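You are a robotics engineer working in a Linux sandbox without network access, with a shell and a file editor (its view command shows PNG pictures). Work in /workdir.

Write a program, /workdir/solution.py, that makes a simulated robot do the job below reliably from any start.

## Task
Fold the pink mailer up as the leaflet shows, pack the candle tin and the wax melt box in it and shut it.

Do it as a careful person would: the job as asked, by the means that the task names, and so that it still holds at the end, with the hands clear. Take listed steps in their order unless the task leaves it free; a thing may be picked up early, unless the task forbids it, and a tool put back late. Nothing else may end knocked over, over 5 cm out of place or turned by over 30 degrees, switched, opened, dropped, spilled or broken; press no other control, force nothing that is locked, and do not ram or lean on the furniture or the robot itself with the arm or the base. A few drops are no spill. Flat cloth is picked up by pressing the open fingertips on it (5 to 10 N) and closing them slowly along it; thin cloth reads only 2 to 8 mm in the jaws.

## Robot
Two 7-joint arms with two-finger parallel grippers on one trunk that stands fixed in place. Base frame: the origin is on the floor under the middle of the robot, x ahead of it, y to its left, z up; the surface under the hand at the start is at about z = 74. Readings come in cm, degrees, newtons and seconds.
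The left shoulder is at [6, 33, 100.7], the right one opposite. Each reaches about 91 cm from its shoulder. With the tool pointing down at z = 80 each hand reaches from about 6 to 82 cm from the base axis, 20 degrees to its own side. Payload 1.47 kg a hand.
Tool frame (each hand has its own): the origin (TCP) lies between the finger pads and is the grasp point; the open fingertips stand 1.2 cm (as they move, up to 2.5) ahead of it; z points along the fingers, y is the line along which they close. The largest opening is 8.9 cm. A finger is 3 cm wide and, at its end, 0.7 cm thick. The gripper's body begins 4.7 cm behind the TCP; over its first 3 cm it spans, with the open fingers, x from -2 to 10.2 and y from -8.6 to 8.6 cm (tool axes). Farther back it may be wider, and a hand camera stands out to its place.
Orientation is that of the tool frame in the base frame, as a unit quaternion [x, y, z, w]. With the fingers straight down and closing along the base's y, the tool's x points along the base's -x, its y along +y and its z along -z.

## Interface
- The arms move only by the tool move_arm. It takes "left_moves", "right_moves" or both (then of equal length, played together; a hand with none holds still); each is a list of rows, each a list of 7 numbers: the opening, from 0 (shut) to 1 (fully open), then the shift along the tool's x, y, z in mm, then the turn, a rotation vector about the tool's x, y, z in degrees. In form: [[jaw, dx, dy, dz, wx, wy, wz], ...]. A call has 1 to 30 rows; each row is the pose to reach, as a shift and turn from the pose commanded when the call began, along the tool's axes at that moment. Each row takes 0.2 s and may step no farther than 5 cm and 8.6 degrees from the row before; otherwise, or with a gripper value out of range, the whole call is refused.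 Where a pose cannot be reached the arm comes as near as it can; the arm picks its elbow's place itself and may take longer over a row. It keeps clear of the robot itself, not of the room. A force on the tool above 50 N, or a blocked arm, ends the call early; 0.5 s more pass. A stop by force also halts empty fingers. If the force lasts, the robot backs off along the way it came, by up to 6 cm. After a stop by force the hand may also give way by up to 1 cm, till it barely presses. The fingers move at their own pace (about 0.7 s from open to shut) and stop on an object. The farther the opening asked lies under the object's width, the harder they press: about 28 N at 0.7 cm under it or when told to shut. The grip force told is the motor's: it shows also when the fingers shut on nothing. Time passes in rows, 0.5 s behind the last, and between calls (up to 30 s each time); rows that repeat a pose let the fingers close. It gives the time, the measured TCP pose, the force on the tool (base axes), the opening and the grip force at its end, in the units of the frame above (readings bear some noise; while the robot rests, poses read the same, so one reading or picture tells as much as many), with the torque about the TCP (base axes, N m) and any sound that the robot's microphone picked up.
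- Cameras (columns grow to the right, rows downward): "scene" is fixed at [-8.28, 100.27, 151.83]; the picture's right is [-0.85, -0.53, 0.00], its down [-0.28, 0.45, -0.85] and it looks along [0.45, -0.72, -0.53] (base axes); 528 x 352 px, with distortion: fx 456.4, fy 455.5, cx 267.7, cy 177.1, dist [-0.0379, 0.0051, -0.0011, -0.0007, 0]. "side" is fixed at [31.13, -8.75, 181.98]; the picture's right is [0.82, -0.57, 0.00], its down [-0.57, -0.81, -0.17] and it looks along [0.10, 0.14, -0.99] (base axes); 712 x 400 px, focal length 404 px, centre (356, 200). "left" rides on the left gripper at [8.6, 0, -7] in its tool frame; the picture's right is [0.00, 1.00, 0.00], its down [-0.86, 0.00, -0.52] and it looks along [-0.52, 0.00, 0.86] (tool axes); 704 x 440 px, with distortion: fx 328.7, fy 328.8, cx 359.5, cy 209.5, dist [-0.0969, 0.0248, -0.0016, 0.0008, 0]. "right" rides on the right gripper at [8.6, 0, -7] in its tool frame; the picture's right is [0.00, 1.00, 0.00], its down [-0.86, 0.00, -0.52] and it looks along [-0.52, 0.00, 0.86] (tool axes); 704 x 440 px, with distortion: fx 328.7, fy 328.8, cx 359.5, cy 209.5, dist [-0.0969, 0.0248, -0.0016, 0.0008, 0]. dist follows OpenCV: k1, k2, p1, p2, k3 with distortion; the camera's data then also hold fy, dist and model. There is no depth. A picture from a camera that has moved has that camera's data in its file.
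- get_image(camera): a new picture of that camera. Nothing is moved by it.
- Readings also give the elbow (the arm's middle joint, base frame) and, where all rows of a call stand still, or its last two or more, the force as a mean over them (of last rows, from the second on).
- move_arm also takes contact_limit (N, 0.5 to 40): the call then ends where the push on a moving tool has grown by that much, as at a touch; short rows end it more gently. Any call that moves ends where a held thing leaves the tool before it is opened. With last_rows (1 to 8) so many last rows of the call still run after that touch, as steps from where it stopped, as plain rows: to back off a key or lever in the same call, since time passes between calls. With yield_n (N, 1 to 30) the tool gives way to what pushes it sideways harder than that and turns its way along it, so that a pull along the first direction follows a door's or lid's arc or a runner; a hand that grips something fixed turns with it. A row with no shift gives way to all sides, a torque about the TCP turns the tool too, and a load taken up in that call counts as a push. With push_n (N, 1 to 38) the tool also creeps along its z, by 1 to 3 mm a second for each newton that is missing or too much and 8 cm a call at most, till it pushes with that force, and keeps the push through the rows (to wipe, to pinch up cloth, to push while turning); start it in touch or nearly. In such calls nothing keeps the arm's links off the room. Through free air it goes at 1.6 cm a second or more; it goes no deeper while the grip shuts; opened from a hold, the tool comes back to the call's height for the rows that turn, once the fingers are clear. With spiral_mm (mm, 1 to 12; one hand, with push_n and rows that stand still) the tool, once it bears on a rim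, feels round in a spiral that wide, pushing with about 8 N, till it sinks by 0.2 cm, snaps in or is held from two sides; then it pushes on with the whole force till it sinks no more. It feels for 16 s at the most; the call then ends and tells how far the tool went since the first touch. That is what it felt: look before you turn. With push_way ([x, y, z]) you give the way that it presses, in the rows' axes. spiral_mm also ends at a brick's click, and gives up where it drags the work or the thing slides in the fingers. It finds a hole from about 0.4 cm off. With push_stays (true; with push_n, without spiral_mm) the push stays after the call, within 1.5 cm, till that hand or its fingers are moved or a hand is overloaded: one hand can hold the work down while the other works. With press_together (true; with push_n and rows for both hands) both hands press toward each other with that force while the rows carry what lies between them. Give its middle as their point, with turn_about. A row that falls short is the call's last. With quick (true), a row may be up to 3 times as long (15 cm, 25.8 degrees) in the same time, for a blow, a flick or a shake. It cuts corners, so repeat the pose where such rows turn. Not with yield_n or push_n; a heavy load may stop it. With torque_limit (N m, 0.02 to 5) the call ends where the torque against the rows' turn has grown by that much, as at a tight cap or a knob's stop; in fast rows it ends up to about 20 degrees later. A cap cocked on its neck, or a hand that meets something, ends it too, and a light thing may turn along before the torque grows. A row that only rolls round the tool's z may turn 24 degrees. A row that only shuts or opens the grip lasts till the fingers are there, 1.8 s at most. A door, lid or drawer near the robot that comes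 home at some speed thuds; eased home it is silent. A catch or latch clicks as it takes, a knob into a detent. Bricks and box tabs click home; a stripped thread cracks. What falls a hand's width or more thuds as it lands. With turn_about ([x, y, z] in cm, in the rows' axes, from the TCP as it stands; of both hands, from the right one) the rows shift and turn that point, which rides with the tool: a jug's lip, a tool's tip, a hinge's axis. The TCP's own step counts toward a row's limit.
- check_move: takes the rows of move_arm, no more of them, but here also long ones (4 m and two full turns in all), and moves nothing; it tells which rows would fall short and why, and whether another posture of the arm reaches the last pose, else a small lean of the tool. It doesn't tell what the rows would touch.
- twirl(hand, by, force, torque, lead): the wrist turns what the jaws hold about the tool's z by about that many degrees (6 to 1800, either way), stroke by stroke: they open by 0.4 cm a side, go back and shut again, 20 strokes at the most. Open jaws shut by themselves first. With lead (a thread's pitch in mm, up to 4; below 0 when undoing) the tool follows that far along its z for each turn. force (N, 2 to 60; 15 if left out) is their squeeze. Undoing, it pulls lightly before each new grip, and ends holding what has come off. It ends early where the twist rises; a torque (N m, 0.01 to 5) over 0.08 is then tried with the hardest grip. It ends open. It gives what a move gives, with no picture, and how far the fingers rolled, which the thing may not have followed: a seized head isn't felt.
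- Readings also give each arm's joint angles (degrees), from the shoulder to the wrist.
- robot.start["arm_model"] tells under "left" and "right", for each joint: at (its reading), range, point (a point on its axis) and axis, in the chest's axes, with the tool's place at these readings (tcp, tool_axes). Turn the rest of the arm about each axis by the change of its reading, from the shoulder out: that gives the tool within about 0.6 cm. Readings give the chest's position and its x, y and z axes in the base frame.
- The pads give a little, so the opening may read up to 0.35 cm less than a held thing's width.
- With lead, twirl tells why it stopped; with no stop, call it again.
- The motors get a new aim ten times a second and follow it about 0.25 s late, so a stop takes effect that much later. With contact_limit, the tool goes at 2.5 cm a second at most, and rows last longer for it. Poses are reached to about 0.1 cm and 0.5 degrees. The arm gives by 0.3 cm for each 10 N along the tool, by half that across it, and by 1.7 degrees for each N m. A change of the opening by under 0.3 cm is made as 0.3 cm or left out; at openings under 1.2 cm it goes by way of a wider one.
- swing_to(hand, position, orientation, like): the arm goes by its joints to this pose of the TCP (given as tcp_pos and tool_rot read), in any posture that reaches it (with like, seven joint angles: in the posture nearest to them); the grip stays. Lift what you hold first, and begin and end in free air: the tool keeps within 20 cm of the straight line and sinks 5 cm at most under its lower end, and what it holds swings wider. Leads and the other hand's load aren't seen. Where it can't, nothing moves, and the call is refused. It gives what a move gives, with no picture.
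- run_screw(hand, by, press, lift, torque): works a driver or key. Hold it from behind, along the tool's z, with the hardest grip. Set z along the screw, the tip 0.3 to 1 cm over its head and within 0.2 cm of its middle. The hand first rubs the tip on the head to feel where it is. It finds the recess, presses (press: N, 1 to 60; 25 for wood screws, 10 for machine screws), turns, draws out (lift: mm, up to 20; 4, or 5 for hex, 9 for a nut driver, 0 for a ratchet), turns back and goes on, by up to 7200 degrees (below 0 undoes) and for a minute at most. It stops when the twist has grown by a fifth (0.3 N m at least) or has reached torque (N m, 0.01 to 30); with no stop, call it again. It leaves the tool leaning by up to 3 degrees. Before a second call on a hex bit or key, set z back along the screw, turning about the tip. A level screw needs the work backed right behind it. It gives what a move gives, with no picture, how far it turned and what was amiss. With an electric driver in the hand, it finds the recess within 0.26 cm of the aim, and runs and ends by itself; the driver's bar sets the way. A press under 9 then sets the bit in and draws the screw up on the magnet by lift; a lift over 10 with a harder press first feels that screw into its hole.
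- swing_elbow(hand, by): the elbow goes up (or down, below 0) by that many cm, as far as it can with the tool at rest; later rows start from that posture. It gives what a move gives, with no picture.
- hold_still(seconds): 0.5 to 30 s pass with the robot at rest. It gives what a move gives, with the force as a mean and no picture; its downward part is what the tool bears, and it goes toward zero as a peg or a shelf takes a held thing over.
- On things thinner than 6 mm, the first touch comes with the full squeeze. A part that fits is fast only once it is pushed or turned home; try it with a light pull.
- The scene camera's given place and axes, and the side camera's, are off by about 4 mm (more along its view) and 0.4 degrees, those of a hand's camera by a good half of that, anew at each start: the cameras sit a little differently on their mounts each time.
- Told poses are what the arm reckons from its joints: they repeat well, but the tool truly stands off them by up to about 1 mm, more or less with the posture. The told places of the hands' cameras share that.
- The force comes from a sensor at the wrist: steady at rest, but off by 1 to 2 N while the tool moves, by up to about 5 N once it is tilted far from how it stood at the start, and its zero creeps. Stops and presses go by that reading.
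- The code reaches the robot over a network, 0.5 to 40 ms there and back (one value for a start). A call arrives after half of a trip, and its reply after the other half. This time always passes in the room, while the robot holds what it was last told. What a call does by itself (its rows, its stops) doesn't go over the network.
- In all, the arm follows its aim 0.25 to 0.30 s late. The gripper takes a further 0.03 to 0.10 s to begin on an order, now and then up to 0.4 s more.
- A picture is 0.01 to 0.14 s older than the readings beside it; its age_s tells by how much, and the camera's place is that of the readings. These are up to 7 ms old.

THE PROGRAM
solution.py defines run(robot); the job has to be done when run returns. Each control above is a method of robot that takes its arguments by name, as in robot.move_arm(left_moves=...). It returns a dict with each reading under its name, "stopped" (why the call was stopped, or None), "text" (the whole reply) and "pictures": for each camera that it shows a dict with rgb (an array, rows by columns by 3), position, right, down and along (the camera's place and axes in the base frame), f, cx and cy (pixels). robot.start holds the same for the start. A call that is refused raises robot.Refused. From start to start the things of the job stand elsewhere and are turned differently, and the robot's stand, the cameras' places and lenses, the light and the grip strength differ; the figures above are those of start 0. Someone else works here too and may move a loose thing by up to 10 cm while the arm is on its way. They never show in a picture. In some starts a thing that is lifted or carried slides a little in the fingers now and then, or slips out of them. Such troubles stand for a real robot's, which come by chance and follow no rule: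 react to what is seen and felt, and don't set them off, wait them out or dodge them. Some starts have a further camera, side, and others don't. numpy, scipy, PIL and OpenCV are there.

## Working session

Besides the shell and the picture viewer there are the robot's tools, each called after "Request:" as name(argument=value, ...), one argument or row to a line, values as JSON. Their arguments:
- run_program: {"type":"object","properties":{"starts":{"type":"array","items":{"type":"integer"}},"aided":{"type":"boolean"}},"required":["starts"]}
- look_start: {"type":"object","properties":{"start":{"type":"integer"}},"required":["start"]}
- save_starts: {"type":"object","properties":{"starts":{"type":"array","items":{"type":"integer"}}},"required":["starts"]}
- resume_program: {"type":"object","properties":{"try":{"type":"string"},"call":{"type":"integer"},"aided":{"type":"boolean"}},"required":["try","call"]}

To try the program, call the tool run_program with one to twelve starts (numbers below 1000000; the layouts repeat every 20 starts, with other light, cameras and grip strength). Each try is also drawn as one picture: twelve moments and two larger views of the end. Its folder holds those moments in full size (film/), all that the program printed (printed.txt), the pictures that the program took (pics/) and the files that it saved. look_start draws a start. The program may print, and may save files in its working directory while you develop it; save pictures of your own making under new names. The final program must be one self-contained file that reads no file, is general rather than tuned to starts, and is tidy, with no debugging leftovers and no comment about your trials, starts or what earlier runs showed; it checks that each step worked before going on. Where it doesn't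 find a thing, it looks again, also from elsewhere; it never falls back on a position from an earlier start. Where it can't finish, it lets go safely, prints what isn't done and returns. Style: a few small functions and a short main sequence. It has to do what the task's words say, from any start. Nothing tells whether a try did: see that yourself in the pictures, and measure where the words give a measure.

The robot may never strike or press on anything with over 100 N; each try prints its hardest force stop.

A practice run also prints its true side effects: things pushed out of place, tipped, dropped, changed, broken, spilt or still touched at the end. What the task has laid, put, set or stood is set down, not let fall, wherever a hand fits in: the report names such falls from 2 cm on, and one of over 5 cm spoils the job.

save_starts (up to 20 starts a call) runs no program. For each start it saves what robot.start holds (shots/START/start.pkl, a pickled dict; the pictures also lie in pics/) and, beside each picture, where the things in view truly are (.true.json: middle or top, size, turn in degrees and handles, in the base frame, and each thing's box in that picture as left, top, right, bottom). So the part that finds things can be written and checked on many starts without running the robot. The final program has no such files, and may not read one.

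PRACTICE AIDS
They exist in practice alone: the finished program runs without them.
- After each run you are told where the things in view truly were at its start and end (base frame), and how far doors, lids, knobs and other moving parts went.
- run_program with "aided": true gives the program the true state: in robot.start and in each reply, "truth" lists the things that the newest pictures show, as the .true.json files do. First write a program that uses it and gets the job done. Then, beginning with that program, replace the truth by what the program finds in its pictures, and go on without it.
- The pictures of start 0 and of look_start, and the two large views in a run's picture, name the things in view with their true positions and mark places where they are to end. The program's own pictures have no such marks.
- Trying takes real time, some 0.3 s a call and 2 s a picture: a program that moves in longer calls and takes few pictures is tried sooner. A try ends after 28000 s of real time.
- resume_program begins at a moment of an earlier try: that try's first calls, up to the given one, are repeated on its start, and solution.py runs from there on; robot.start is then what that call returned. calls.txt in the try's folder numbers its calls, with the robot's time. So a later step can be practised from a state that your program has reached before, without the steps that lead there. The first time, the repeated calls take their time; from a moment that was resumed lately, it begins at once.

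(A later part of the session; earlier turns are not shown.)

```bash
cd /workdir; for n in 19 3; do echo "#### $n"; cut -c1-200 runs/055_start$n/notes.txt | sed 's/the force on the tool passed its limit at/F>/; s/(the readings are from after the stop);.*//'; done
```

```text
#### 19
[12] can [33.5, -20.5, 75.3] -38.0 e(-0.10,0.20)
[12] wax [53.2, -18.7, 75.0] -15.0 e(-0.00,-0.10,-1)
[12] == 0 done t=17 edge 24.95
[16] can [33.5, -20.5, 75.3] -38.0 e(-0.10,0.00)
[23] can [62.3, -25.1, 75.3] 7.0 e(0.05,0.20)
[26] wax [53.2, -18.7, 75.0] -15.0 e(-0.05,0.10,0)
[33] wax [58.4, -14.1, 75.0] -20.0 e(0.15,0.05,0)
[37] (42.1,11.2,8.2) e(0.0,0.0,-0.3)
[37] == 1 done t=62 
[43] (35.7,11.7,1.9) e(-0.0,-0.0,-0.3)
[56] (35.7,11.6,2.3) e(-0.0,0.1,-0.2) FW=81/80
[64] (39.5,12.0,0.0) e(-0.1,0.0,-0.1)
[64] == 2 done t=122 
[75] (39.4,11.5,0.0) e(-0.0,0.0,-0.3) LIW=18/17
[87] (39.5,12.1,-0.4) e(-0.0,-0.0,-0.3) RIW=19/19
[87] == 3 done t=173 
[99] (39.2,12.0,-0.7) e(0.0,0.1,-0.1)
[111] (38.5,12.4,-0.7) e(-0.0,0.0,-0.3)
[123] (37.7,12.5,-0.9) e(0.0,0.1,-0.3)
[139] (37.4,12.6,0.0) e(-0.0,0.0,-0.6) lid=1/3 TF=3/0
[139] == 4 done t=314 
[147] (41.4,12.0,0.0) e(-0.1,0.0,-0.2)
[163] (41.4,12.0,0.0) e(-0.0,0.0,-0.2) LFE=87/85 LBE=86/82
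[178] (41.4,12.1,0.3) e(-0.0,0.0,-0.2) RFE=82/79 RBE=79/78
[178] == 5 done t=421 
[205] Setback: no click
[210] (41.6,12.3,-0.8) e(0.0,-0.0,0.1) LFE=87/59 LBE=86/79 RFE=90/84 RBE=90/80 ROW=90/113 RWT=90/0 RIW=89/21 FIXED RWT LFE ROW RIW RBE
[217] lock heard: click, click
[224] (41.0,12.2,-0.2) e(0.0,-0.0,-0.4) LOW=90/89
[224] == 6 done t=535 
[228] can [62.3, -25.1, 75.3] 7.0 e(0.05,0.05)
[238] can [43.3, 12.4, 75.6] 83.0 e(0.00,0.15)
[243] can [43.8, 17.4, 75.6] 75.0 e(0.05,0.00)
[247] (41.0,12.2,-0.2) e(0.0,0.0,-0.3)
[251] wax [58.4, -14.1, 75.0] -20.0 e(0.10,0.05,0)
[260] wax [40.4, 11.6, 75.3] -1.0 e(0.35,0.05,0)
[264] (41.0,12.2,-0.2) e(0.0,0.0,-0.3)
[264] == 7 done t=620 
[275] (41.1,12.1,0.0) e(0.0,0.1,-0.3) TF=56/56
[285] (41.3,12.3,1.4) e(0.0,0.0,-0.0) RLW=92/90
[295] (41.2,12.3,2.1) e(0.1,0.0,-0.2) LLW=93/93
[295] == 8 done t=692 
[308] (41.6,12.5,1.9) e(-0.1,-0.0,-0.0)
[308] == 9 done t=728 
[308] The mailer is folded, packed and shut.
#### 3
[12] can [28.4, -18.3, 75.3] -98.0 e(0.10,0.15)
[12] wax [37.5, -13.2, 75.0] -47.0 e(0.15,-0.00,0)
[12] == 0 done t=18 edge 20.00
[16] can [28.4, -18.3, 75.3] -98.0 e(-0.05,0.00)
[23] can [53.4, -25.0, 75.3] -61.0 e(-0.05,-0.05)
[26] wax [37.5, -13.2, 75.0] -47.0 e(-0.00,-0.00,-1)
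[33] wax [58.3, -15.0, 75.0] -19.0 e(0.20,-0.15,0)
[38] (33.7,13.7,-16.7) e(0.1,-0.0,0.2)
[38] == 1 done t=66 
[44] (32.0,12.9,-4.7) e(0.1,0.0,0.1)
[50] (31.6,12.3,-1.9) e(0.1,0.1,0.2)
[63] (31.6,12.3,-0.9) e(0.1,0.1,-0.1)
[71] (34.4,12.0,-15.1) e(0.1,-0.0,0.2)
[71] == 2 done t=132 
[82] (34.2,11.3,-15.2) e(0.0,0.0,0.2) LIW=14/13
[95] (34.3,11.8,-15.3) e(0.1,0.0,0.1) RIW=14/14
[95] == 3 done t=184 
[107] (33.9,11.9,-15.3) e(0.1,0.1,0.1)
[119] (33.1,12.0,-15.1) e(0.0,0.1,0.1)
[131] (32.4,12.2,-14.9) e(0.1,0.0,0.0)
[147] (32.2,12.1,-14.0) e(0.1,0.1,-0.4) lid=1/2 TF=2/1
[147] == 4 done t=325 
[155] (41.3,11.9,0.0) e(0.1,0.1,0.1)
[171] (41.3,11.9,0.0) e(0.1,0.1,0.1) LFE=87/85 LBE=86/84
[186] (41.2,12.0,0.3) e(0.1,0.0,-0.1) RFE=81/76 RBE=82/78
[186] == 5 done t=434 
[221] Setback: no click
[226] (41.5,12.2,-0.8) e(0.0,0.1,0.1) RFE=90/84 RBE=90/80 ROW=90/131 RWT=93/0 RIW=87/-18 FIXED RWT ROW RIW RBE
[236] lock heard: click, click
[243] (41.2,12.3,0.2) e(0.2,-0.0,-0.0) LOW=90/90 LIW=86/90
[243] == 6 done t=560 
[247] can [53.4, -25.0, 75.3] -61.0 e(0.05,-0.05)
[257] can [43.8, 12.7, 75.6] 20.0 e(0.10,0.05)
[262] can [43.8, 17.6, 75.6] 22.0 e(0.10,-0.05)
[266] (41.2,12.3,0.2) e(0.2,-0.0,-0.0) LIW=86/90
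[270] wax [58.3, -15.0, 75.0] -19.0 e(0.20,-0.15,0)
[279] wax [40.8, 11.7, 75.3] 0.0 e(0.40,-0.00,0)
[283] (41.2,12.3,0.2) e(0.2,0.0,0.1) LIW=86/90
[283] == 7 done t=651 
[294] (41.4,12.2,1.2) e(0.2,0.0,-0.1) TF=55/56 LIW=86/90
[304] (41.4,12.2,1.2) e(0.2,0.0,0.1) LIW=86/90 RLW=93/93
[314] (38.4,12.9,21.2) e(0.1,-0.0,0.1) LIW=86/90 LLW=2/2
[316] tow stopped in row 7 (right hand): F> 50 N 
[316] Setback: stopped in row 7 (right hand): F> 50 N 
[321] (39.4,18.0,26.3) e(0.1,-0.0,0.2) LIW=86/90
[323] tow stopped in row 7 (right hand): F> 50 N 
[323] Setback: stopped in row 7 (right hand): F> 50 N 
[328] (39.5,21.7,29.8) e(0.1,0.0,0.3) RLW=91/120 FIXED RLW
[336] (41.2,13.6,0.0) e(0.2,0.1,0.1)
[346] (38.1,14.5,20.7) e(0.1,-0.0,-0.1) LLW=2/2 RLW=91/97
[348] tow stopped in row 8 (right hand): F> 50 N 
[348] Setback: stopped in row 8 (right hand): F> 50 N 
[353] (39.3,20.1,32.2) e(0.0,0.0,0.0) RLW=93/111 FIXED RLW
[361] (41.2,13.2,0.4) e(0.1,0.1,-0.0) RLW=92/88
[371] (38.2,14.1,20.3) e(0.1,-0.1,0.1) LLW=2/2 RLW=92/111 FIXED RLW
[371] Stopping: a step failed again and again. Not done: the wings and the tuck flap, shutting the lid.
```

View /workdir/runs/055_start19/film.png

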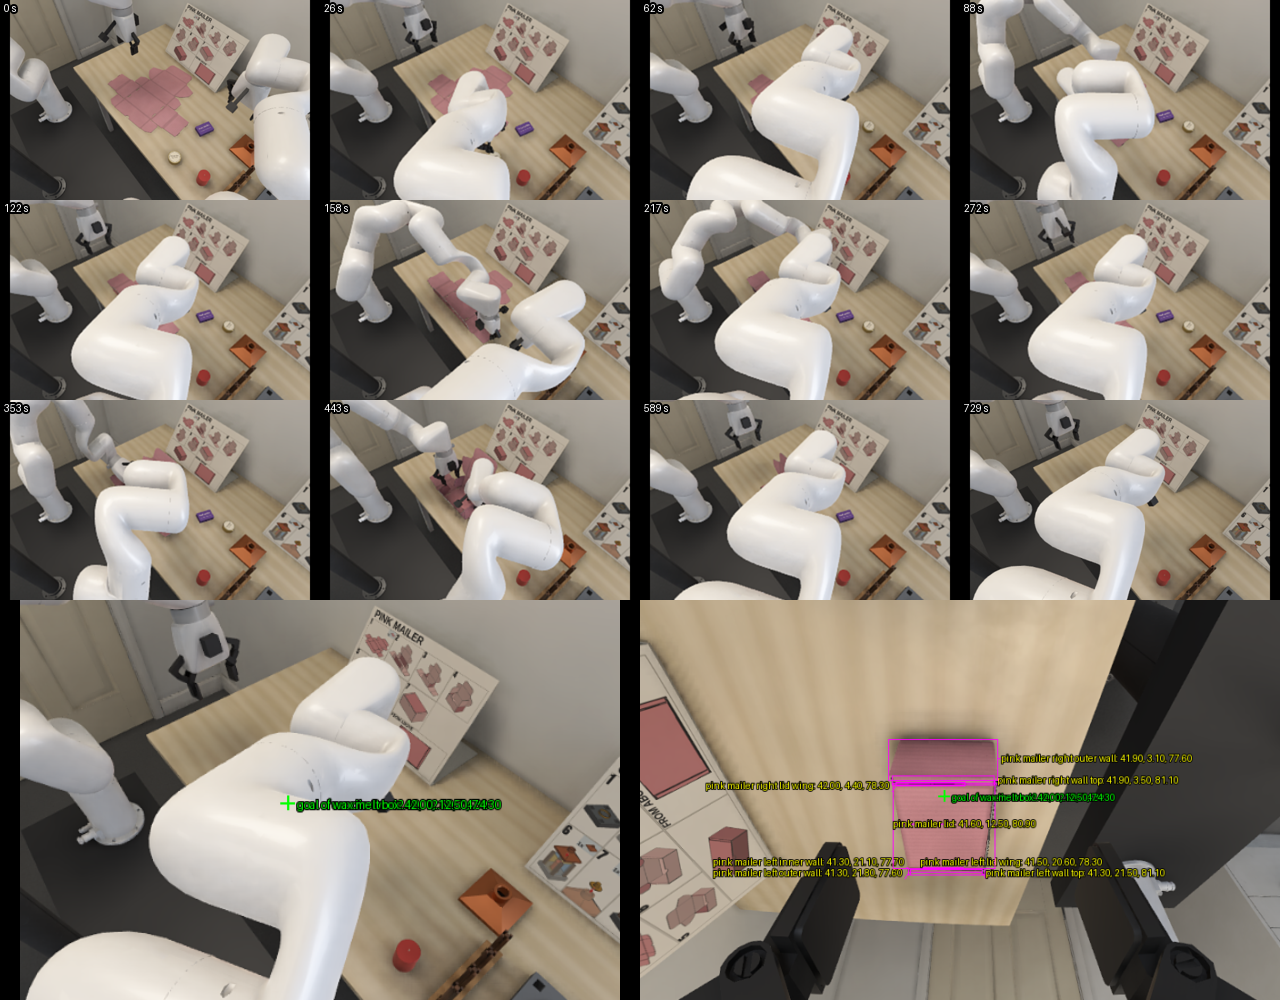

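```bash
cd /workdir; cat > dev/nt.sh <<'E'
cut -c1-200 /workdir/runs/$1/notes.txt | sed 's/the force on the tool passed its limit at/F>/; s/(the readings are from after the stop);.*//' | grep -v "^\[[0-9]*\] \(can\|wax\)"
E
cat > dev/lg.sh <<'E'
# lg.sh run from to
awk -v a=$2 -v b=$3 '/^[0-9]+ /{n=$1} n>=a && n<=b' /workdir/runs/$1/log.txt | sed 's/the force on the tool passed its limit at/F>/; s/(the readings are from after the stop);.*//; s/move_arm //; s/  */ /g; s/\[ /[/g' | cut -c1-190
E
for n in 15 17; do echo "#### $n"; sh dev/nt.sh 055_start$n; done; sh dev/lg.sh 055_start19 186 206
```

```text
#### 15
[12] == 0 done t=18 edge 40.00
[27] (53.4,21.4,4.2) e(0.1,0.1,0.4)
[27] == 1 done t=46 
[30] drag stopped in row 13 (left hand): F> 50 N 
[30] Setback: stopped in row 13 (left hand): F> 50 N 
[34] (52.2,15.4,2.1) e(-0.0,0.1,0.2)
[40] (50.9,11.7,0.2) e(0.1,0.2,0.2)
[53] (51.0,11.7,1.2) e(0.0,0.1,0.3) FW=80/80
[61] (41.9,16.9,0.0) e(0.0,0.1,0.3)
[61] == 2 done t=120 
[72] (41.7,16.4,0.2) e(0.0,0.1,0.3) LIW=15/14
[84] (41.7,17.0,0.2) e(-0.0,0.2,0.1) RIW=20/20
[84] == 3 done t=171 
[96] (41.3,16.9,0.0) e(0.0,0.1,0.4)
[108] (40.6,16.8,0.2) e(0.0,0.2,0.3)
[124] (40.5,16.8,0.0) e(0.0,0.2,0.7) lid=1/4 TF=1/-1
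[124] == 4 done t=279 
[132] (46.6,11.9,0.3) e(0.1,0.1,0.1)
[148] (46.6,11.9,0.0) e(0.1,0.1,0.4) LFE=87/90 LBE=86/85
[154] bend_ear stopped in row 11 (right hand): F> 50 N 
[154] Setback: stopped in row 11 (right hand): F> 50 N 
[159] (46.6,11.9,0.0) e(0.0,0.1,0.7) RFE=-1/-1 RBE=-1/-2
[174] (46.5,12.0,1.1) e(0.1,0.1,-0.2) RFE=81/76 RBE=82/77
[174] == 5 done t=410 
[208] Setback: no click
[213] (46.9,12.9,1.1) e(0.0,0.2,-0.1) LFE=87/98 RFE=90/82 RBE=90/80 ROW=90/149 RWT=92/0 RIW=88/-67 FIXED RWT LFE ROW RIW RBE
[220] lock heard: click, click
[227] (46.8,13.1,0.9) e(0.1,0.1,-0.0) LOW=90/91
[227] == 6 done t=532 
[249] (46.8,13.1,0.9) e(0.1,0.1,-0.0)
[267] (46.8,13.1,0.9) e(0.1,0.1,0.0)
[267] == 7 done t=618 
[278] (47.0,13.0,1.7) e(0.1,0.1,-0.2) TF=55/56
[289] (44.2,12.5,-15.9) e(-0.0,0.0,0.3) RLW=1/1
[297] (45.8,17.0,3.8) e(-0.0,0.1,-0.2)
[305] (46.6,15.7,0.9) e(0.0,0.0,-0.2)
[307] tow stopped in row 7 (right hand): F> 50 N 
[307] Setback: stopped in row 7 (right hand): F> 50 N 
[312] (48.2,20.0,5.7) e(0.0,0.1,-0.2)
[312] Setback: a step failed again and again
[316] (48.2,20.0,5.7) e(0.0,0.1,-0.4) RLW=1/3
[324] (46.6,15.4,0.0) e(0.1,0.1,-0.0)
[332] (46.4,15.7,-0.9) e(-0.0,0.1,-0.1)
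[340] (46.5,13.5,0.0) e(0.1,0.1,0.1)
[350] (43.4,12.7,-20.6) e(0.1,0.1,0.1) RLW=3/2
[350] Stopping: a step failed again and again. Not done: the wings and the tuck flap, shutting the lid.
#### 17
[12] == 0 done t=16 edge 29.85
[38] (41.7,15.8,29.7) e(-0.0,-0.0,-0.6)
[38] == 1 done t=66 
[44] (41.6,10.9,2.3) e(-0.0,-0.1,-0.5)
[50] (40.6,12.2,0.9) e(-0.0,-0.1,-0.4)
[63] (40.6,12.1,1.4) e(-0.0,-0.0,-0.3) FW=80/80
[63] == 2 done t=118 
[74] (40.2,11.5,1.2) e(0.0,-0.0,-0.5) LIW=17/16
[86] (40.4,12.0,0.2) e(0.1,-0.0,-0.4) RIW=18/17
[86] == 3 done t=172 
[98] (40.2,12.1,-0.2) e(0.0,0.0,-0.4)
[110] (39.6,12.4,-0.7) e(0.0,-0.1,-0.2)
[122] (38.9,12.6,-0.9) e(0.0,-0.0,-0.4)
[138] (38.5,12.6,0.0) e(0.1,-0.1,-0.7) lid=1/3 TF=5/2
[138] == 4 done t=312 
[146] (41.3,12.0,0.0) e(0.0,-0.1,-0.3)
[161] (41.3,12.0,-0.3) e(0.1,-0.1,-0.3) LFE=88/79 LBE=88/86
[176] (41.3,12.1,0.0) e(0.1,-0.0,-0.3) RFE=82/81 RBE=79/78
[176] == 5 done t=418 
[205] Setback: no click
[210] (41.6,12.3,-1.1) e(-0.0,-0.0,-0.6) LFE=88/82 LBE=87/79 RFE=90/78 RBE=90/79 ROW=90/129 RWT=91/0 RIW=88/-13 FIXED RWT ROW RFE RIW RBE
[228] lock stopped in row 5 (left hand): F> 51 N 
[228] While pressing the left wall: stopped in row 5 (left hand): F> 51 N 
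[229] lock stopped in row 4 (left hand): F> 51 N 
[229] While pressing the left wall: stopped in row 4 (left hand): F> 51 N 
[230] Setback: no click
[236] (41.9,12.4,-2.1) e(0.1,-0.1,-0.7) LFE=90/83 LOW=90/104 LWT=93/0 LIW=87/36 FIXED LWT LOW LIW
[236] == 6 done t=552 
[259] (41.9,12.4,-2.1) e(0.1,-0.1,-0.8) LFE=90/83
[276] (41.9,12.4,-2.1) e(0.1,-0.1,-0.7) LFE=90/83
[276] == 7 done t=639 
[287] (41.9,12.3,-2.1) e(0.2,0.0,-0.4) TF=56/55 LFE=90/83
[297] (42.2,12.5,-0.2) e(0.2,-0.0,-0.6) LFE=90/83 RLW=94/94
[307] (39.1,13.5,20.8) e(0.0,-0.1,-0.4) LBE=90/83 LLW=1/2 RLW=94/100
[309] tow stopped in row 8 (right hand): F> 50 N 
[309] Setback: stopped in row 8 (right hand): F> 50 N 
[314] (39.7,18.4,26.0) e(0.1,-0.0,-0.1) LFE=90/83 LBE=90/83
[322] (41.2,13.8,0.2) e(0.1,-0.1,-0.3) LFE=90/83 RBE=90/83
[332] (41.1,13.8,0.9) e(0.2,-0.0,-0.4) LFE=90/83 LLW=94/95
[332] == 8 done t=771 
[345] (41.2,13.9,0.9) e(0.0,-0.1,-0.4) LFE=90/83 LBE=90/83 RBE=90/83
[345] == 9 done t=806 
[345] The mailer is folded, packed and shut.
186 e_as_main/_run_code/f/fold_side_walls/pull_upright t=443.5 
 l p=[41.63 21.66 83.54] F=[0.2 0.3 0.3] o=7.01 g=0.0 q=[-2 -7 18 149 13 36 96]
187 _run_code/f/fold_side_walls/pull_upright/bear/feel t=445.3 stopped in row 7 (left hand): touch
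 l p=[41.73 21.75 82.87] F=[-0.6 0.1 1.7] o=7.04 g=0.0 q=[-2 -6 18 150 13 34 96]
188 main/_run_code/f/fold_side_walls/pull_upright/bear t=446.5 
 l p=[41.81 21.68 82.62] F=[0.19 1.28 7.28] o=7.12 g=1.4 q=[-2 -5 18 150 13 33 96]
189 e_as_main/_run_code/f/fold_side_walls/pull_upright t=448.7 
 l p=[41.41 21.72 81.5 ] F=[-3.3 0.79 13.34] o=1.76 g=0.0 q=[-2 -3 18 150 13 32 95]
190 un_module_as_main/_run_code/f/fold_side_walls/roll t=452.8 
 l p=[41.41 21.73 81.5 ] F=[-2.3 1.3 12.9] o=1.76 g=0.0 q=[-2 -3 18 150 13 32 95]
 r p=[41.04 3.21 79.68] F=[-0.2 -3.9 14.6] o=0.99 g=9.4 q=[168 -37 -114 127 -78 50 -74]
191 un_module_as_main/_run_code/f/fold_side_walls/lock t=455.7 
 l p=[41.41 21.73 81.5 ] F=[-0.97 1.26 12.19] o=1.76 g=0.0 q=[-2 -3 18 150 13 32 95]
 r p=[41.02 3.24 78.03] F=[-4.6 -12.3 31.56] o=0.96 g=7.7 q=[170 -40 -116 126 -81 50 -73]
192 un_module_as_main/_run_code/f/fold_side_walls/lock t=458.7 
 l p=[41.41 21.74 81.5 ] F=[-0.94 1.59 12.11] o=1.76 g=0.1 q=[-2 -3 18 150 13 32 95]
 r p=[41.03 3.25 78. ] F=[-4.35 -13.77 37.75] o=0.96 g=8.7 q=[170 -40 -116 126 -80 50 -73]
193 dule_as_main/_run_code/f/fold_side_walls/lock/lift t=459.5 
 l p=[41.42 21.74 81.5 ] F=[-2.1 1.1 12.9] o=1.76 g=0.1 q=[-2 -3 18 150 13 32 95]
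 r p=[41.03 3.22 78.03] F=[2.1 0.1 5. ] o=0.96 g=6.9 q=[168 -43 -113 126 -82 53 -73]
194 un_module_as_main/_run_code/f/fold_side_walls/lock t=462.4 
 l p=[41.42 21.75 81.5 ] F=[-0.94 1.73 12.07] o=1.76 g=0.1 q=[-2 -3 18 150 13 32 95]
 r p=[41.04 3.27 77.98] F=[-3.48 -12.85 35. ] o=0.96 g=8.5 q=[167 -43 -113 126 -83 53 -73]
195 un_module_as_main/_run_code/f/fold_side_walls/lock t=464.3 heard: click, click | stopped in row 7 (right hand): the held thing left the tool; 
 l p=[41.44 21.84 81.53] F=[-0.98 1.8 12.11] o=1.68 g=0.2 q=[-2 -4 18 150 13 32 95]
 r p=[40.96 3.26 77.87] F=[-3.15 -13.36 37.16] o=0.96 g=6.8 q=[168 -44 -113 126 -82 54 -73]
196 un_module_as_main/_run_code/f/fold_side_walls/lock t=465.7 stopped in row 5 (right hand): the held thing left the tool; 
 l p=[41.46 21.77 81.55] F=[-0.77 0.78 2.72] o=1.68 g=0.1 q=[-2 -4 18 150 13 32 95]
 r p=[41.08 3.4 77.83] F=[-3.87 -9.79 26.61] o=0.96 g=6.9 q=[168 -44 -113 125 -82 54 -74]
197 un_module_as_main/_run_code/f/fold_side_walls/lock t=466.7 
 r p=[41.14 3.47 77.81] F=[-2. -7.5 25.7] o=0.96 g=7.3 q=[168 -44 -113 125 -82 54 -73]
198 dule_as_main/_run_code/f/fold_side_walls/lock/lift t=467.4 
 l p=[41.51 21.73 81.68] F=[-0.8 0.3 2.9] o=1.68 g=0.0 q=[-2 -4 18 150 13 33 95]
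 r p=[41.11 3.29 77.98] F=[0.2 0.9 -1.6] o=0.96 g=7.5 q=[168 -44 -113 126 -82 54 -73]
199 un_module_as_main/_run_code/f/fold_side_walls/lock t=469.0 stopped in row 6 (right hand): the held thing left the tool; 
 r p=[41.22 3.39 77.8 ] F=[-1.56 -7.61 19.09] o=0.96 g=7.2 q=[167 -45 -113 125 -82 54 -74]
200 un_module_as_main/_run_code/f/fold_side_walls/lock t=471.0 
 r p=[41.28 3.52 77.75] F=[-3.19 -12.17 33.72] o=0.96 g=7.7 q=[168 -45 -113 125 -82 55 -73]
201 un_module_as_main/_run_code/f/fold_side_walls/lock t=473.9 
 r p=[41.29 3.57 77.74] F=[-3.64 -12.81 37.67] o=0.96 g=7.7 q=[168 -45 -113 125 -82 55 -74]
202 dule_as_main/_run_code/f/fold_side_walls/lock/lift t=474.7 
 r p=[41.27 3.51 77.79] F=[1.5 -0.8 7.9] o=0.96 g=7.0 q=[168 -45 -113 125 -83 55 -73]
203 un_module_as_main/_run_code/f/fold_side_walls/lock t=477.6 
 r p=[41.32 3.61 77.76] F=[-2.74 -10.68 35.21] o=0.96 g=7.3 q=[168 -46 -113 124 -82 55 -73]
204 un_module_as_main/_run_code/f/fold_side_walls/lock t=480.6 
 r p=[41.33 3.65 77.75] F=[-2.77 -11.15 38.03] o=0.96 g=7.2 q=[168 -46 -113 124 -82 55 -74]
205 dule_as_main/_run_code/f/fold_side_walls/lock/lift t=481.4 
 l p=[41.46 21.73 81.72] F=[-0.7 0.3 3.3] o=1.68 g=0.1 q=[-2 -4 18 150 13 33 95]
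 r p=[41.3 3.59 77.81] F=[1.3 0.2 8.6] o=0.96 g=6.8 q=[168 -46 -112 125 -83 55 -73]
[205] Setback: no click
206 _module_as_main/_run_code/f/fold_side_walls/let_go t=482.5 
 l p=[41.49 21.74 82.13] F=[0.11 0.55 1.49] o=1.57 g=0.0 q=[-2 -4 18 150 13 34 95]
 r p=[41.09 3.36 77.93] F=[0.34 1.26 1.5 ] o=2.4 g=0.0 q=[168 -45 -112 126 -84 55 -72]
```

```bash
cd /workdir; wc -l src/*.py dev/*.py; cat src/a_arms.py
```

```text
   229 src/a_arms.py
   253 src/b_eyes.py
   348 src/c_skills.py
   338 src/d_main.py
    16 dev/dry.py
    15 dev/dry2.py
    33 dev/dry3.py
    16 dev/e1.py
    45 dev/fake.py
    60 dev/geo.py
    35 dev/kin.py
   109 dev/lib0.py
    62 dev/lib1.py
   109 dev/lib2.py
    60 dev/lib3.py
     9 dev/mk.py
    12 dev/shots.py
    77 dev/spy.py
    69 dev/stages.py
    10 dev/tv.py
    26 dev/vis.py
  1931 total
"""Folds the pink mailer, packs the candle tin and the wax melt box in it and shuts it.

Lengths are in cm, angles in degrees, forces in N. In the mailer's own frame u runs from the
front wall toward the lid, v to the left and h up. Card springs back, so every crease is bent
past its final angle. After each step the hand cameras measure the mailer anew.
"""
import re
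from contextlib import suppress
from typing import Callable, NamedTuple

import cv2
import numpy as np
from scipy.ndimage import map_coordinates
from scipy.optimize import least_squares
from scipy.spatial.transform import Rotation

X, Y, Z = np.eye(3)
SIDE = {'left': 1, 'right': -1}
OTHER = {'left': 'right', 'right': 'left'}
TABLE = 74.0
OPEN = 8.88


class Trouble(Exception):
    """A step did not go as planned."""


# ---------------------------------------------------------------- geometry

def sin(angle):
    return np.sin(np.radians(angle))


def cos(angle):
    return np.cos(np.radians(angle))


def rot(axis, angle):
    return Rotation.from_rotvec(np.radians(angle) * np.asarray(axis, float)).as_matrix()


def turn_between(a, b):
    """Rotation vector from orientation a to b, in a's axes."""
    return np.degrees(Rotation.from_matrix(a.T @ b).as_rotvec())


def tool(yaw, lean_u=0.0, lean_v=0.0):
    """Fingers down, the camera toward -u at yaw 0, the wrist leaning toward +u and +v."""
    return rot(Y, lean_u) @ rot(X, -lean_v) @ rot(Z, yaw) @ np.diag([-1.0, 1.0, -1.0])


def ray(angle):
    """Direction of a flap that lay along -u and has been raised by angle."""
    return np.array([-cos(angle), 0, sin(angle)])


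class Frame:
    """An upright frame on the table; called with (u, v, h) it gives that point in base axes."""

    def __init__(self, x, y, yaw):
        self.x, self.y, self.yaw = x, y, yaw
        self.R = rot(Z, yaw)
        self.u, self.v = self.R @ X, self.R @ Y

    def __call__(self, u, v, h=0.0):
        return np.array([self.x, self.y, TABLE]) + self.R @ [u, v, h]

    def local(self, point):
        return (point - self(0, 0)) @ self.R

    def sub(self, u, v, yaw):
        return Frame(*self(u, v)[:2], self.yaw + yaw)


class Pose(NamedTuple):
    """A hand's TCP, its orientation and the gap between its jaws."""
    p: np.ndarray
    R: np.ndarray
    gap: float

    def by(self, shift):
        return self._replace(p=self.p + shift)

    def jaws(self, gap):
        return self._replace(gap=gap)

    def about(self, point, axis, angle):
        turn = rot(axis, angle)
        return Pose(point + turn @ (self.p - point), turn @ self.R, self.gap)


def tip_length(gap):
    return np.interp(gap, np.linspace(0, OPEN, 9), [2.44, 2.5, 2.51, 2.46, 2.36, 2.21, 2.0, 1.68, 1.22])


def tip_at(point, R, gap, finger=0, x=0.0, back=0.0):
    """Pose with a finger's pad (+1 or -1; 0 is between them) at point, `back` behind its tip."""
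    return Pose(point - R @ [x, finger * gap / 2, tip_length(gap) - back], R, gap)


def tip_on(point, push, R, gap, finger=0, x=0.0):
    """Pose whose finger (0: either) just touches the plane through point that faces `push`."""
    corners = np.array([(a, s * (gap / 2 + out), -back) for a in (-1.55, 1.55)
                        for s in ((finger,) if finger else (1, -1))
                        for out, back in ((0, 0), (0.7, 0), (1.3, 0.8))])
    middle = np.array([x, finger * (gap / 2 + 0.35), 0])
    ahead = ((corners - middle) @ R.T @ push).max()
    return Pose(point - R @ (middle + tip_length(gap) * Z) - ahead * push, R, gap)


# ---------------------------------------------------------------- arms

def rows_between(a, b, step):
    """How many rows the way from pose a to pose b needs."""
    way, turn = np.linalg.norm(b.p - a.p), turn_between(a.R, b.R)
    rolls = way < 1e-6 and np.linalg.norm(turn[:2]) < 1e-3
    return int(max(1, np.ceil(max(way / step, np.linalg.norm(turn) / (23 if rolls else 8.3)) - 1e-6)))


def blend(a, b, t):
    return Pose(a.p + t * (b.p - a.p), a.R @ rot(turn_between(a.R, b.R), t), a.gap + t * (b.gap - a.gap))


class Arms:
    """Moves the hands through poses given in base axes."""

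    def __init__(self, robot):
        self.robot, self.last, self.pressing = robot, robot.start, set()
        self.pose = {h: self.measured(h, self.opening(h)) for h in SIDE}

    def measured(self, hand, gap):
        return Pose(np.array(self.last[hand + '_tcp_pos'], float),
                    Rotation.from_quat(self.last[hand + '_tool_rot']).as_matrix(), gap)

    def force(self, hand):
        return np.array(self.last.get(hand + '_mean force', self.last[hand + '_force']))

    def moment(self, hand):
        return np.array(self.last[hand + '_moment'])

    def opening(self, hand):
        return self.last[hand + '_opening']

    def grip(self, hand):
        return self.last[hand + '_grasp_force']

    def joints(self, hand):
        return self.last[hand + '_joint angles']

    def wait(self, seconds):
        self.last = self.robot.hold_still(seconds=seconds)

    def picture(self, camera):
        return self.robot.get_image(camera=camera)['pictures'][camera]

    def swing(self, hand, goal, like):
        self.last = self.robot.swing_to(hand=hand, position=goal.p.tolist(), like=[float(q) for q in like],
                                        orientation=Rotation.from_matrix(goal.R).as_quat().tolist())
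        self.pose[hand] = self.measured(hand, self.pose[hand].gap)

    def go(self, hand, *poses, **options):
        return self.move({hand: poses}, **options)

    def move(self, paths, step=4.5, holding=False, **options):
        """Plays the hands' paths together. True if a touch, or the loss of what is held, ended them."""
        rows = {h: [self.pose[h]] for h in paths}
        for goals in zip(*paths.values()):
            starts = [rows[h][-1] for h in paths]
            count = max(rows_between(a, b, step) for a, b in zip(starts, goals))
            for h, a, b in zip(paths, starts, goals):
                rows[h] += [blend(a, b, (k + 1) / count) for k in range(count)]
        rows = {h: poses[1:] for h, poses in rows.items()}
        while any(rows.values()):
            why = self.send({h: poses[:30] for h, poses in rows.items()}, options)
            if 'held thing' in why and not holding:
                done = int(re.search(r'row (\d+)', self.last['text']).group(1)) - 1
                return self.move({h: poses[done:] for h, poses in rows.items()}, step, **options)
            if 'held thing' in why or 'as was asked' in why:
                return True
            if why:
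                raise Trouble(why)
            rows = {h: poses[30:] for h, poses in rows.items()}
        return False

    def send(self, rows, options):
        """One call of move_arm; keeps track of the poses that the robot now holds."""
        moves = {h + '_moves': [[float(np.clip(q.gap / OPEN, 0, 1)),
                                 *(10 * (q.p - self.pose[h].p) @ self.pose[h].R).tolist(),
                                 *turn_between(self.pose[h].R, q.R).tolist()] for q in poses]
                 for h, poses in rows.items()}
        self.last = self.robot.move_arm(**moves, **options)
        why = self.last['stopped'] or ''
        for h in SIDE if why else rows:
            asked = rows[h][-1] if h in rows else self.pose[h]
            got, load = self.measured(h, asked.gap), np.linalg.norm(self.force(h))
            off, skew = np.linalg.norm(got.p - asked.p), np.linalg.norm(turn_between(asked.R, got.R))
            crept = 'push_n' in options or h in self.pressing
            self.pose[h] = got if why or crept or (load < 2.5 and (off > 0.15 or skew > 0.7)) else asked
            if 'push_n' in options:
                self.pressing.add(h)
            elif load < 2.5 or why:
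                self.pressing.discard(h)
            if not (why or crept) and (off > 1 + 0.1 * load or skew > 4):
                why = f'the {h} hand fell short'
        return why

    def lift(self, hand, height):
        self.go(hand, self.pose[hand].by(height * Z))

    def feel(self, hand, shift, force=4):
        """Moves slowly until the hand touches something. True if it did."""
        return self.go(hand, self.pose[hand].by(shift), step=0.2, contact_limit=force)

    def bear(self, hand, force, reach=2.0):
        """Lowers the hand onto what is under it. Gives the touch pose and the shift that presses with force."""
        if not self.feel(hand, -reach * Z, 5):
            raise Trouble(f'nothing under the {hand} hand')
        touch, before = self.pose[hand], self.force(hand)[2]
        self.go(hand, *[touch.by(-0.6 * Z)] * 3)
        f = self.force(hand)
        depth = 0.6 + (force - f[2]) / np.clip((f[2] - before) / 0.6, 10, 30)
        aside = f * [1, 1, 0] / max(f[2], 5) * force / 16
        return touch, aside * min(1, 0.5 / (np.linalg.norm(aside) + 1e-9)) - depth * Z

    def press(self, hand, force):
        touch, shift = self.bear(hand, force)
        self.go(hand, *[touch.by(shift)] * 2)
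```

```bash
cd /workdir; cat src/b_eyes.py
```

```text
# ---------------------------------------------------------------- the mailer's shape

def blank():
    """Each panel's parent, a point on its crease, the crease's axis and its outline when flat."""
    def strip(u0, u1, v0, v1):
        return [(u0, v0), (u1, v0), (u1, v1), (u0, v1)]

    tuck = [(23.51, 7.75), (27.8, 7.75), (28.8, 7.5), (29.5, 6.8), (29.75, 5.8)]
    ear = [(5.95, 9), (12.3, 9), (12.1, 11.8), (10.7, 14.2), (5.95, 14.2)]
    wing = [(12.8, 8.2), (22.8, 8.2), (20.8, 14.2), (17.45, 14.2), (14.7, 11.9), (13.75, 10.75), (13.1, 9.5)]
    inner = [(-5.4, 16.91), (5.4, 16.91), (5.05, 23.65), (-5.05, 23.65)]
    panels = {'base': (None, (0, 0), Y, strip(-5.65, 5.65, -9.33, 9.33)),
              'front wall': ('base', (-5.65, 0), Y, strip(-12.5, -5.65, -9, 9)),
              'back wall': ('base', (5.65, 0), -Y, strip(5.65, 12.55, -9, 9)),
              'lid': ('back wall', (12.55, 0), -Y, strip(12.55, 23.51, -8.2, 8.2)),
              'tuck flap': ('lid', (23.51, 0), -Y, tuck + [(u, -v) for u, v in tuck[::-1]])}
    for side, s in SIDE.items():
        for name, parent, crease, outline in (
                ('front ear', 'front wall', 9, [(-u, v) for u, v in ear]),
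                ('back ear', 'back wall', 9, ear),
                ('outer wall', 'base', 9.33, strip(-5.8, 5.8, 9.33, 16.23)),
                ('wall top', side + ' outer wall', 16.23, strip(-5.45, 5.45, 16.23, 16.91)),
                ('inner wall', side + ' wall top', 16.91, inner),
                ('lid wing', 'lid', 8.2, wing)):
            panels[f'{side} {name}'] = parent, (0, s * crease), s * X, [(u, s * v) for u, v in outline]
    return {name: (parent, np.array([*crease, 0.15]), axis, dotted(outline))
            for name, (parent, crease, axis, outline) in panels.items()}


def dotted(outline):
    corners = np.array([(u, v, 0.15) for u, v in outline])
    return np.vstack([np.linspace(a, b, int(np.linalg.norm(b - a)) + 1, endpoint=False)
                      for a, b in zip(corners, np.roll(corners, -1, 0))])


PANELS = blank()
PLACE = ['x', 'y', 'yaw']


def shape(state):
    """The panels' outlines and normals, for a state that holds the mailer's place and its creases' angles."""
    placed = {None: (rot(Z, state['yaw']), np.array([state['x'], state['y'], TABLE]))}
    panels = []
    for name, (parent, crease, axis, outline) in PANELS.items():
        R, t = placed[parent]
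        if state.get(name):
            fold = rot(axis, state[name])
            R, t = R @ fold, t + R @ (crease - fold @ crease)
        placed[name] = R, t
        panels.append((outline @ R.T + t, R[:, 2]))
    return panels


# ---------------------------------------------------------------- pictures

class View:
    """A picture, its camera and its colours. error is the camera's shift and turn on its mount."""

    def __init__(self, picture, error=np.zeros(6)):
        self.camera, self.error = picture, error
        red, green, blue = cv2.split(np.log(cv2.GaussianBlur(picture['rgb'].astype(np.float32), (0, 0), 0.8) + 4))
        self.red, self.gold, self.purple = red, green - 2 * blue, green - blue < -0.22
        self.dark = red < np.log(42)
        self.pink = (red + blue - 2 * green > 0.11) & (green - blue > -0.15) & (red - green > 0.22) & ~self.dark
        self.weight = np.where(self.pink, 1, np.where(self.dark, -0.1, -0.7)).astype(np.float32)
        self.depth = signed_distance(self.pink)

    def place(self):
        axes = np.array([self.camera[k] for k in ('right', 'down', 'along')], float).T
        return self.camera['position'] + axes @ self.error[:3], axes @ rot(self.error[3:], 1)

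    def pixels(self, points):
        c, (eye, axes) = self.camera, self.place()
        seen = (points - eye) @ axes
        x, y = np.moveaxis(seen[..., :2] / np.maximum(seen[..., 2:], 0.5), -1, 0)
        k1, k2, p1, p2 = c.get('dist', [0] * 5)[:4]
        r2 = np.minimum(x * x + y * y, 3)
        gain = 1 + k1 * r2 + k2 * r2 * r2
        x, y = x * gain + 2 * p1 * x * y + p2 * (r2 + 2 * x * x), y * gain + p1 * (r2 + 2 * y * y) + 2 * p2 * x * y
        return np.clip(np.stack([c['cx'] + c['f'] * x, c['cy'] + c.get('fy', c['f']) * y], -1), -2000, 2000)

    def sample(self, image, points, outside=np.nan):
        """The image's values where these points show."""
        return map_coordinates(image.astype(np.float32), np.moveaxis(self.pixels(points), -1, 0)[::-1],
                               order=1, cval=outside)

    def faces(self, panels):
        """Outlines of the panels' faces that look toward the camera."""
        eye = self.place()[0]
        return np.vstack([edge + 0.15 * normal * np.sign((eye - edge[0]) @ normal) for edge, normal in panels])

    def silhouette(self, panels):
        mask = np.zeros(self.pink.shape, np.uint8)
        corners = np.round(16 * self.pixels(self.faces(panels))).astype(np.int32)
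        for outline in np.split(corners, np.cumsum([len(edge) for edge, _ in panels])[:-1]):
            cv2.fillPoly(mask, [outline], 1, shift=4)
        return mask


def signed_distance(mask):
    """Pixels from the mask's border, negative inside."""
    inside, outside = (cv2.distanceTransform(m.astype(np.uint8), cv2.DIST_L2, 5) for m in (mask, ~mask))
    return np.where(mask, 0.5 - inside, outside - 0.5)


def climb(score, state, steps, halvings=4):
    """Pattern search for the state with the best score. Gives that score and the state."""
    best = score(state)
    for scale in 0.5 ** np.arange(halvings):
        before = None
        while before != best:
            before = best
            for key, step in steps.items():
                for sign in (1, -1):
                    trial = {**state, key: state.get(key, 0) + sign * scale * step}
                    value = score(trial)
                    if value > best + 3:
                        best, state = value, trial
    return best, state


def overlap(views):
    """Scores a state by the pink pixels that the mailer would cover in it, less the others."""
    def score(state):
        panels = shape(state)
        return sum(cv2.sumElems(view.weight * view.silhouette(panels))[0] for view in views)
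    return score


def match(views, state):
    """The share of the mailer's silhouette that is pink."""
    masks = [(view, (view.silhouette(shape(state)) > 0) & ~view.dark) for view in views]
    return sum(view.pink[mask].sum() for view, mask in masks) / max(sum(mask.sum() for _, mask in masks), 3000)


def search(views, state):
    """Looks for the mailer all over the table."""
    score = overlap(views)
    seeds = [{**state, 'x': x, 'y': y, 'yaw': yaw}
             for x in range(28, 62, 8) for y in range(-6, 34, 8) for yaw in (-45, -15, 15, 45)]
    fits = [climb(score, seed, {'x': 4, 'y': 4, 'yaw': 10}) for seed in sorted(seeds, key=score)[-4:]]
    return max(fits, key=lambda fit: fit[0])[1]


def refine(views, state, creases, cameras=()):
    """Fits the silhouette's border to the pink border. Each error in cameras is fitted too, in place."""
    keys = PLACE + list(creases)
    first = np.concatenate([[state.get(k, 0) for k in keys], *cameras])
    spread = np.array([5, 5, 10] + [10] * len(creases) + [0.25] * 6 * len(cameras))

    def unpack(values):
        for error, part in zip(cameras, values[len(keys):].reshape(-1, 6)):
            error[:] = part
        return {**state, **dict(zip(keys, values))}

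    def misfit(values, chosen):
        panels = shape(unpack(values))
        gaps = [view.sample(view.depth, view.faces(panels)[seen], 30) for view, seen in zip(views, chosen)]
        return np.concatenate([*gaps, (values - first) / spread])

    values = first
    for scale in (4, 1.5, 0.7):
        chosen = [border(view, shape(unpack(values))) for view in views]
        values = least_squares(misfit, values, loss='cauchy', f_scale=scale, max_nfev=12, args=(chosen,),
                               jac=lambda at, *args: slopes(misfit, at, spread / 100, *args)).x
    return unpack(values)


def measure(views, before, expected, loose):
    """The mailer's state after a step that should have brought the expected changes."""
    score, steps = overlap(views), {'x': 2, 'y': 2, 'yaw': 4}

    def settle(state):
        for crease in sorted(set(expected) & loose):
            state = max(({**state, crease: a} for a in (expected[crease], *range(0, 130, 4))),
                        key=lambda trial: score(trial) - 2 * abs(trial[crease] - expected[crease]))
        return refine(views, climb(score, state, {**steps, **dict.fromkeys(sorted(loose), 4)})[1], sorted(loose))

    guesses = [{**before, **expected}] + [before] * bool(expected)
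    state = settle(max((climb(score, guess, steps) for guess in guesses), key=lambda fit: fit[0])[1])
    if match(views, state) < 0.93:
        state = max([state] + [settle(search(views, guess)) for guess in guesses], key=score)
    return state


def slopes(function, at, steps, *args):
    base = function(at, *args)
    return np.array([(function(at + shift, *args) - base) / shift.sum() for shift in np.diag(steps)]).T


def border(view, panels):
    """Which outline points lie on the silhouette's border, clear of the fingers."""
    points = view.faces(panels)
    solid = cv2.morphologyEx(view.silhouette(panels), cv2.MORPH_CLOSE, np.ones((5, 5), np.uint8))
    inside = view.sample(signed_distance(solid > 0), points)
    hidden = view.sample(cv2.blur(view.dark.astype(np.float32), (9, 9)), points)
    return (inside > -1.6) & (hidden < 0.3)




def table_edge(views):
    """x of the table's front edge: the strongest step from dark to light."""
    xs = np.arange(15, 50, 0.05)
    grid = np.stack(np.meshgrid(xs, np.arange(-12, 36, 1.0), [TABLE], indexing='ij'), -1)[:, :, 0]
    steps = np.hstack([view.sample(np.exp(view.red), grid + 0.15 * X) - view.sample(np.exp(view.red), grid - 0.15 * X)
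                       for view in views])
    seen = np.isfinite(steps)
    return xs[np.argmax(np.where(seen, steps, 0).sum(1) / np.maximum(seen.sum(1), 20))]


def table_grid(height, step):
    return np.stack(np.meshgrid(np.arange(16, 86, step), np.arange(-48, 46, step), [TABLE + height]), -1)[:, :, 0]


def find_tin(view, floor):
    """The tin shows as a pale disc in a golden ring."""
    ring = np.array([(cos(a), sin(a), 0) for a in range(0, 360, 20)])
    gold = np.where(view.purple | view.dark, np.nan, view.gold)

    def rim(centres, inner, outer):
        steps = [view.sample(gold, centres[..., None, :] + r * ring) for r in (inner, outer)]
        return np.where(steps[1] - steps[0] < 1.3, steps[1] - steps[0], 0)

    def sharpness(at):
        return 3000 * np.minimum(rim(np.array([at['x'], at['y'], TABLE + floor + 2.6]), 2.3, 2.65), 0.5).mean()

    grid = table_grid(floor + 2.6, 0.35)
    near = np.linalg.norm(grid - view.place()[0], axis=-1) < 58
    grid = grid[near & (view.sample(view.red - view.pink, grid, 0) > np.log(70))]
    scores = np.sort(rim(grid, 1.75, 2.7), 1)[:, 2]
    if scores.max(initial=0) < 0.25:
        return None
    x, y, _ = grid[scores.argmax()]
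    return Frame(**climb(sharpness, {'x': x, 'y': y, 'yaw': 0}, {'x': 0.2, 'y': 0.2}, 3)[1])


def find_wax(view, floor):
    """The wax melt box shows as a purple cuboid; its frame has u along it."""
    def hull(at):
        box = Frame(**at)
        corners = np.array([box(u, v, floor + h) for u in (-3.6, 3.6) for v in (-2.3, 2.3) for h in (0, 2)])
        outline = cv2.convexHull(np.round(16 * view.pixels(corners)).astype(np.int32))
        return cv2.fillConvexPoly(np.zeros(view.purple.shape, np.uint8), outline, 1, shift=4) > 0

    grid, weight = table_grid(floor + 1.5, 0.4), np.where(view.purple, 1, np.where(view.dark, 0, -0.7))
    share = cv2.blur(view.sample(view.purple, grid, 0), (11, 11))
    if share.max() < 0.5:
        return None
    x, y, _ = grid.reshape(-1, 3)[share.argmax()]
    fits = [climb(lambda at: weight[hull(at)].sum(), {'x': x, 'y': y, 'yaw': yaw}, {'x': 0.8, 'y': 0.8, 'yaw': 16}, 5)
            for yaw in (0, 60, 120)]
    return Frame(**max(fits, key=lambda fit: fit[0])[1])
```

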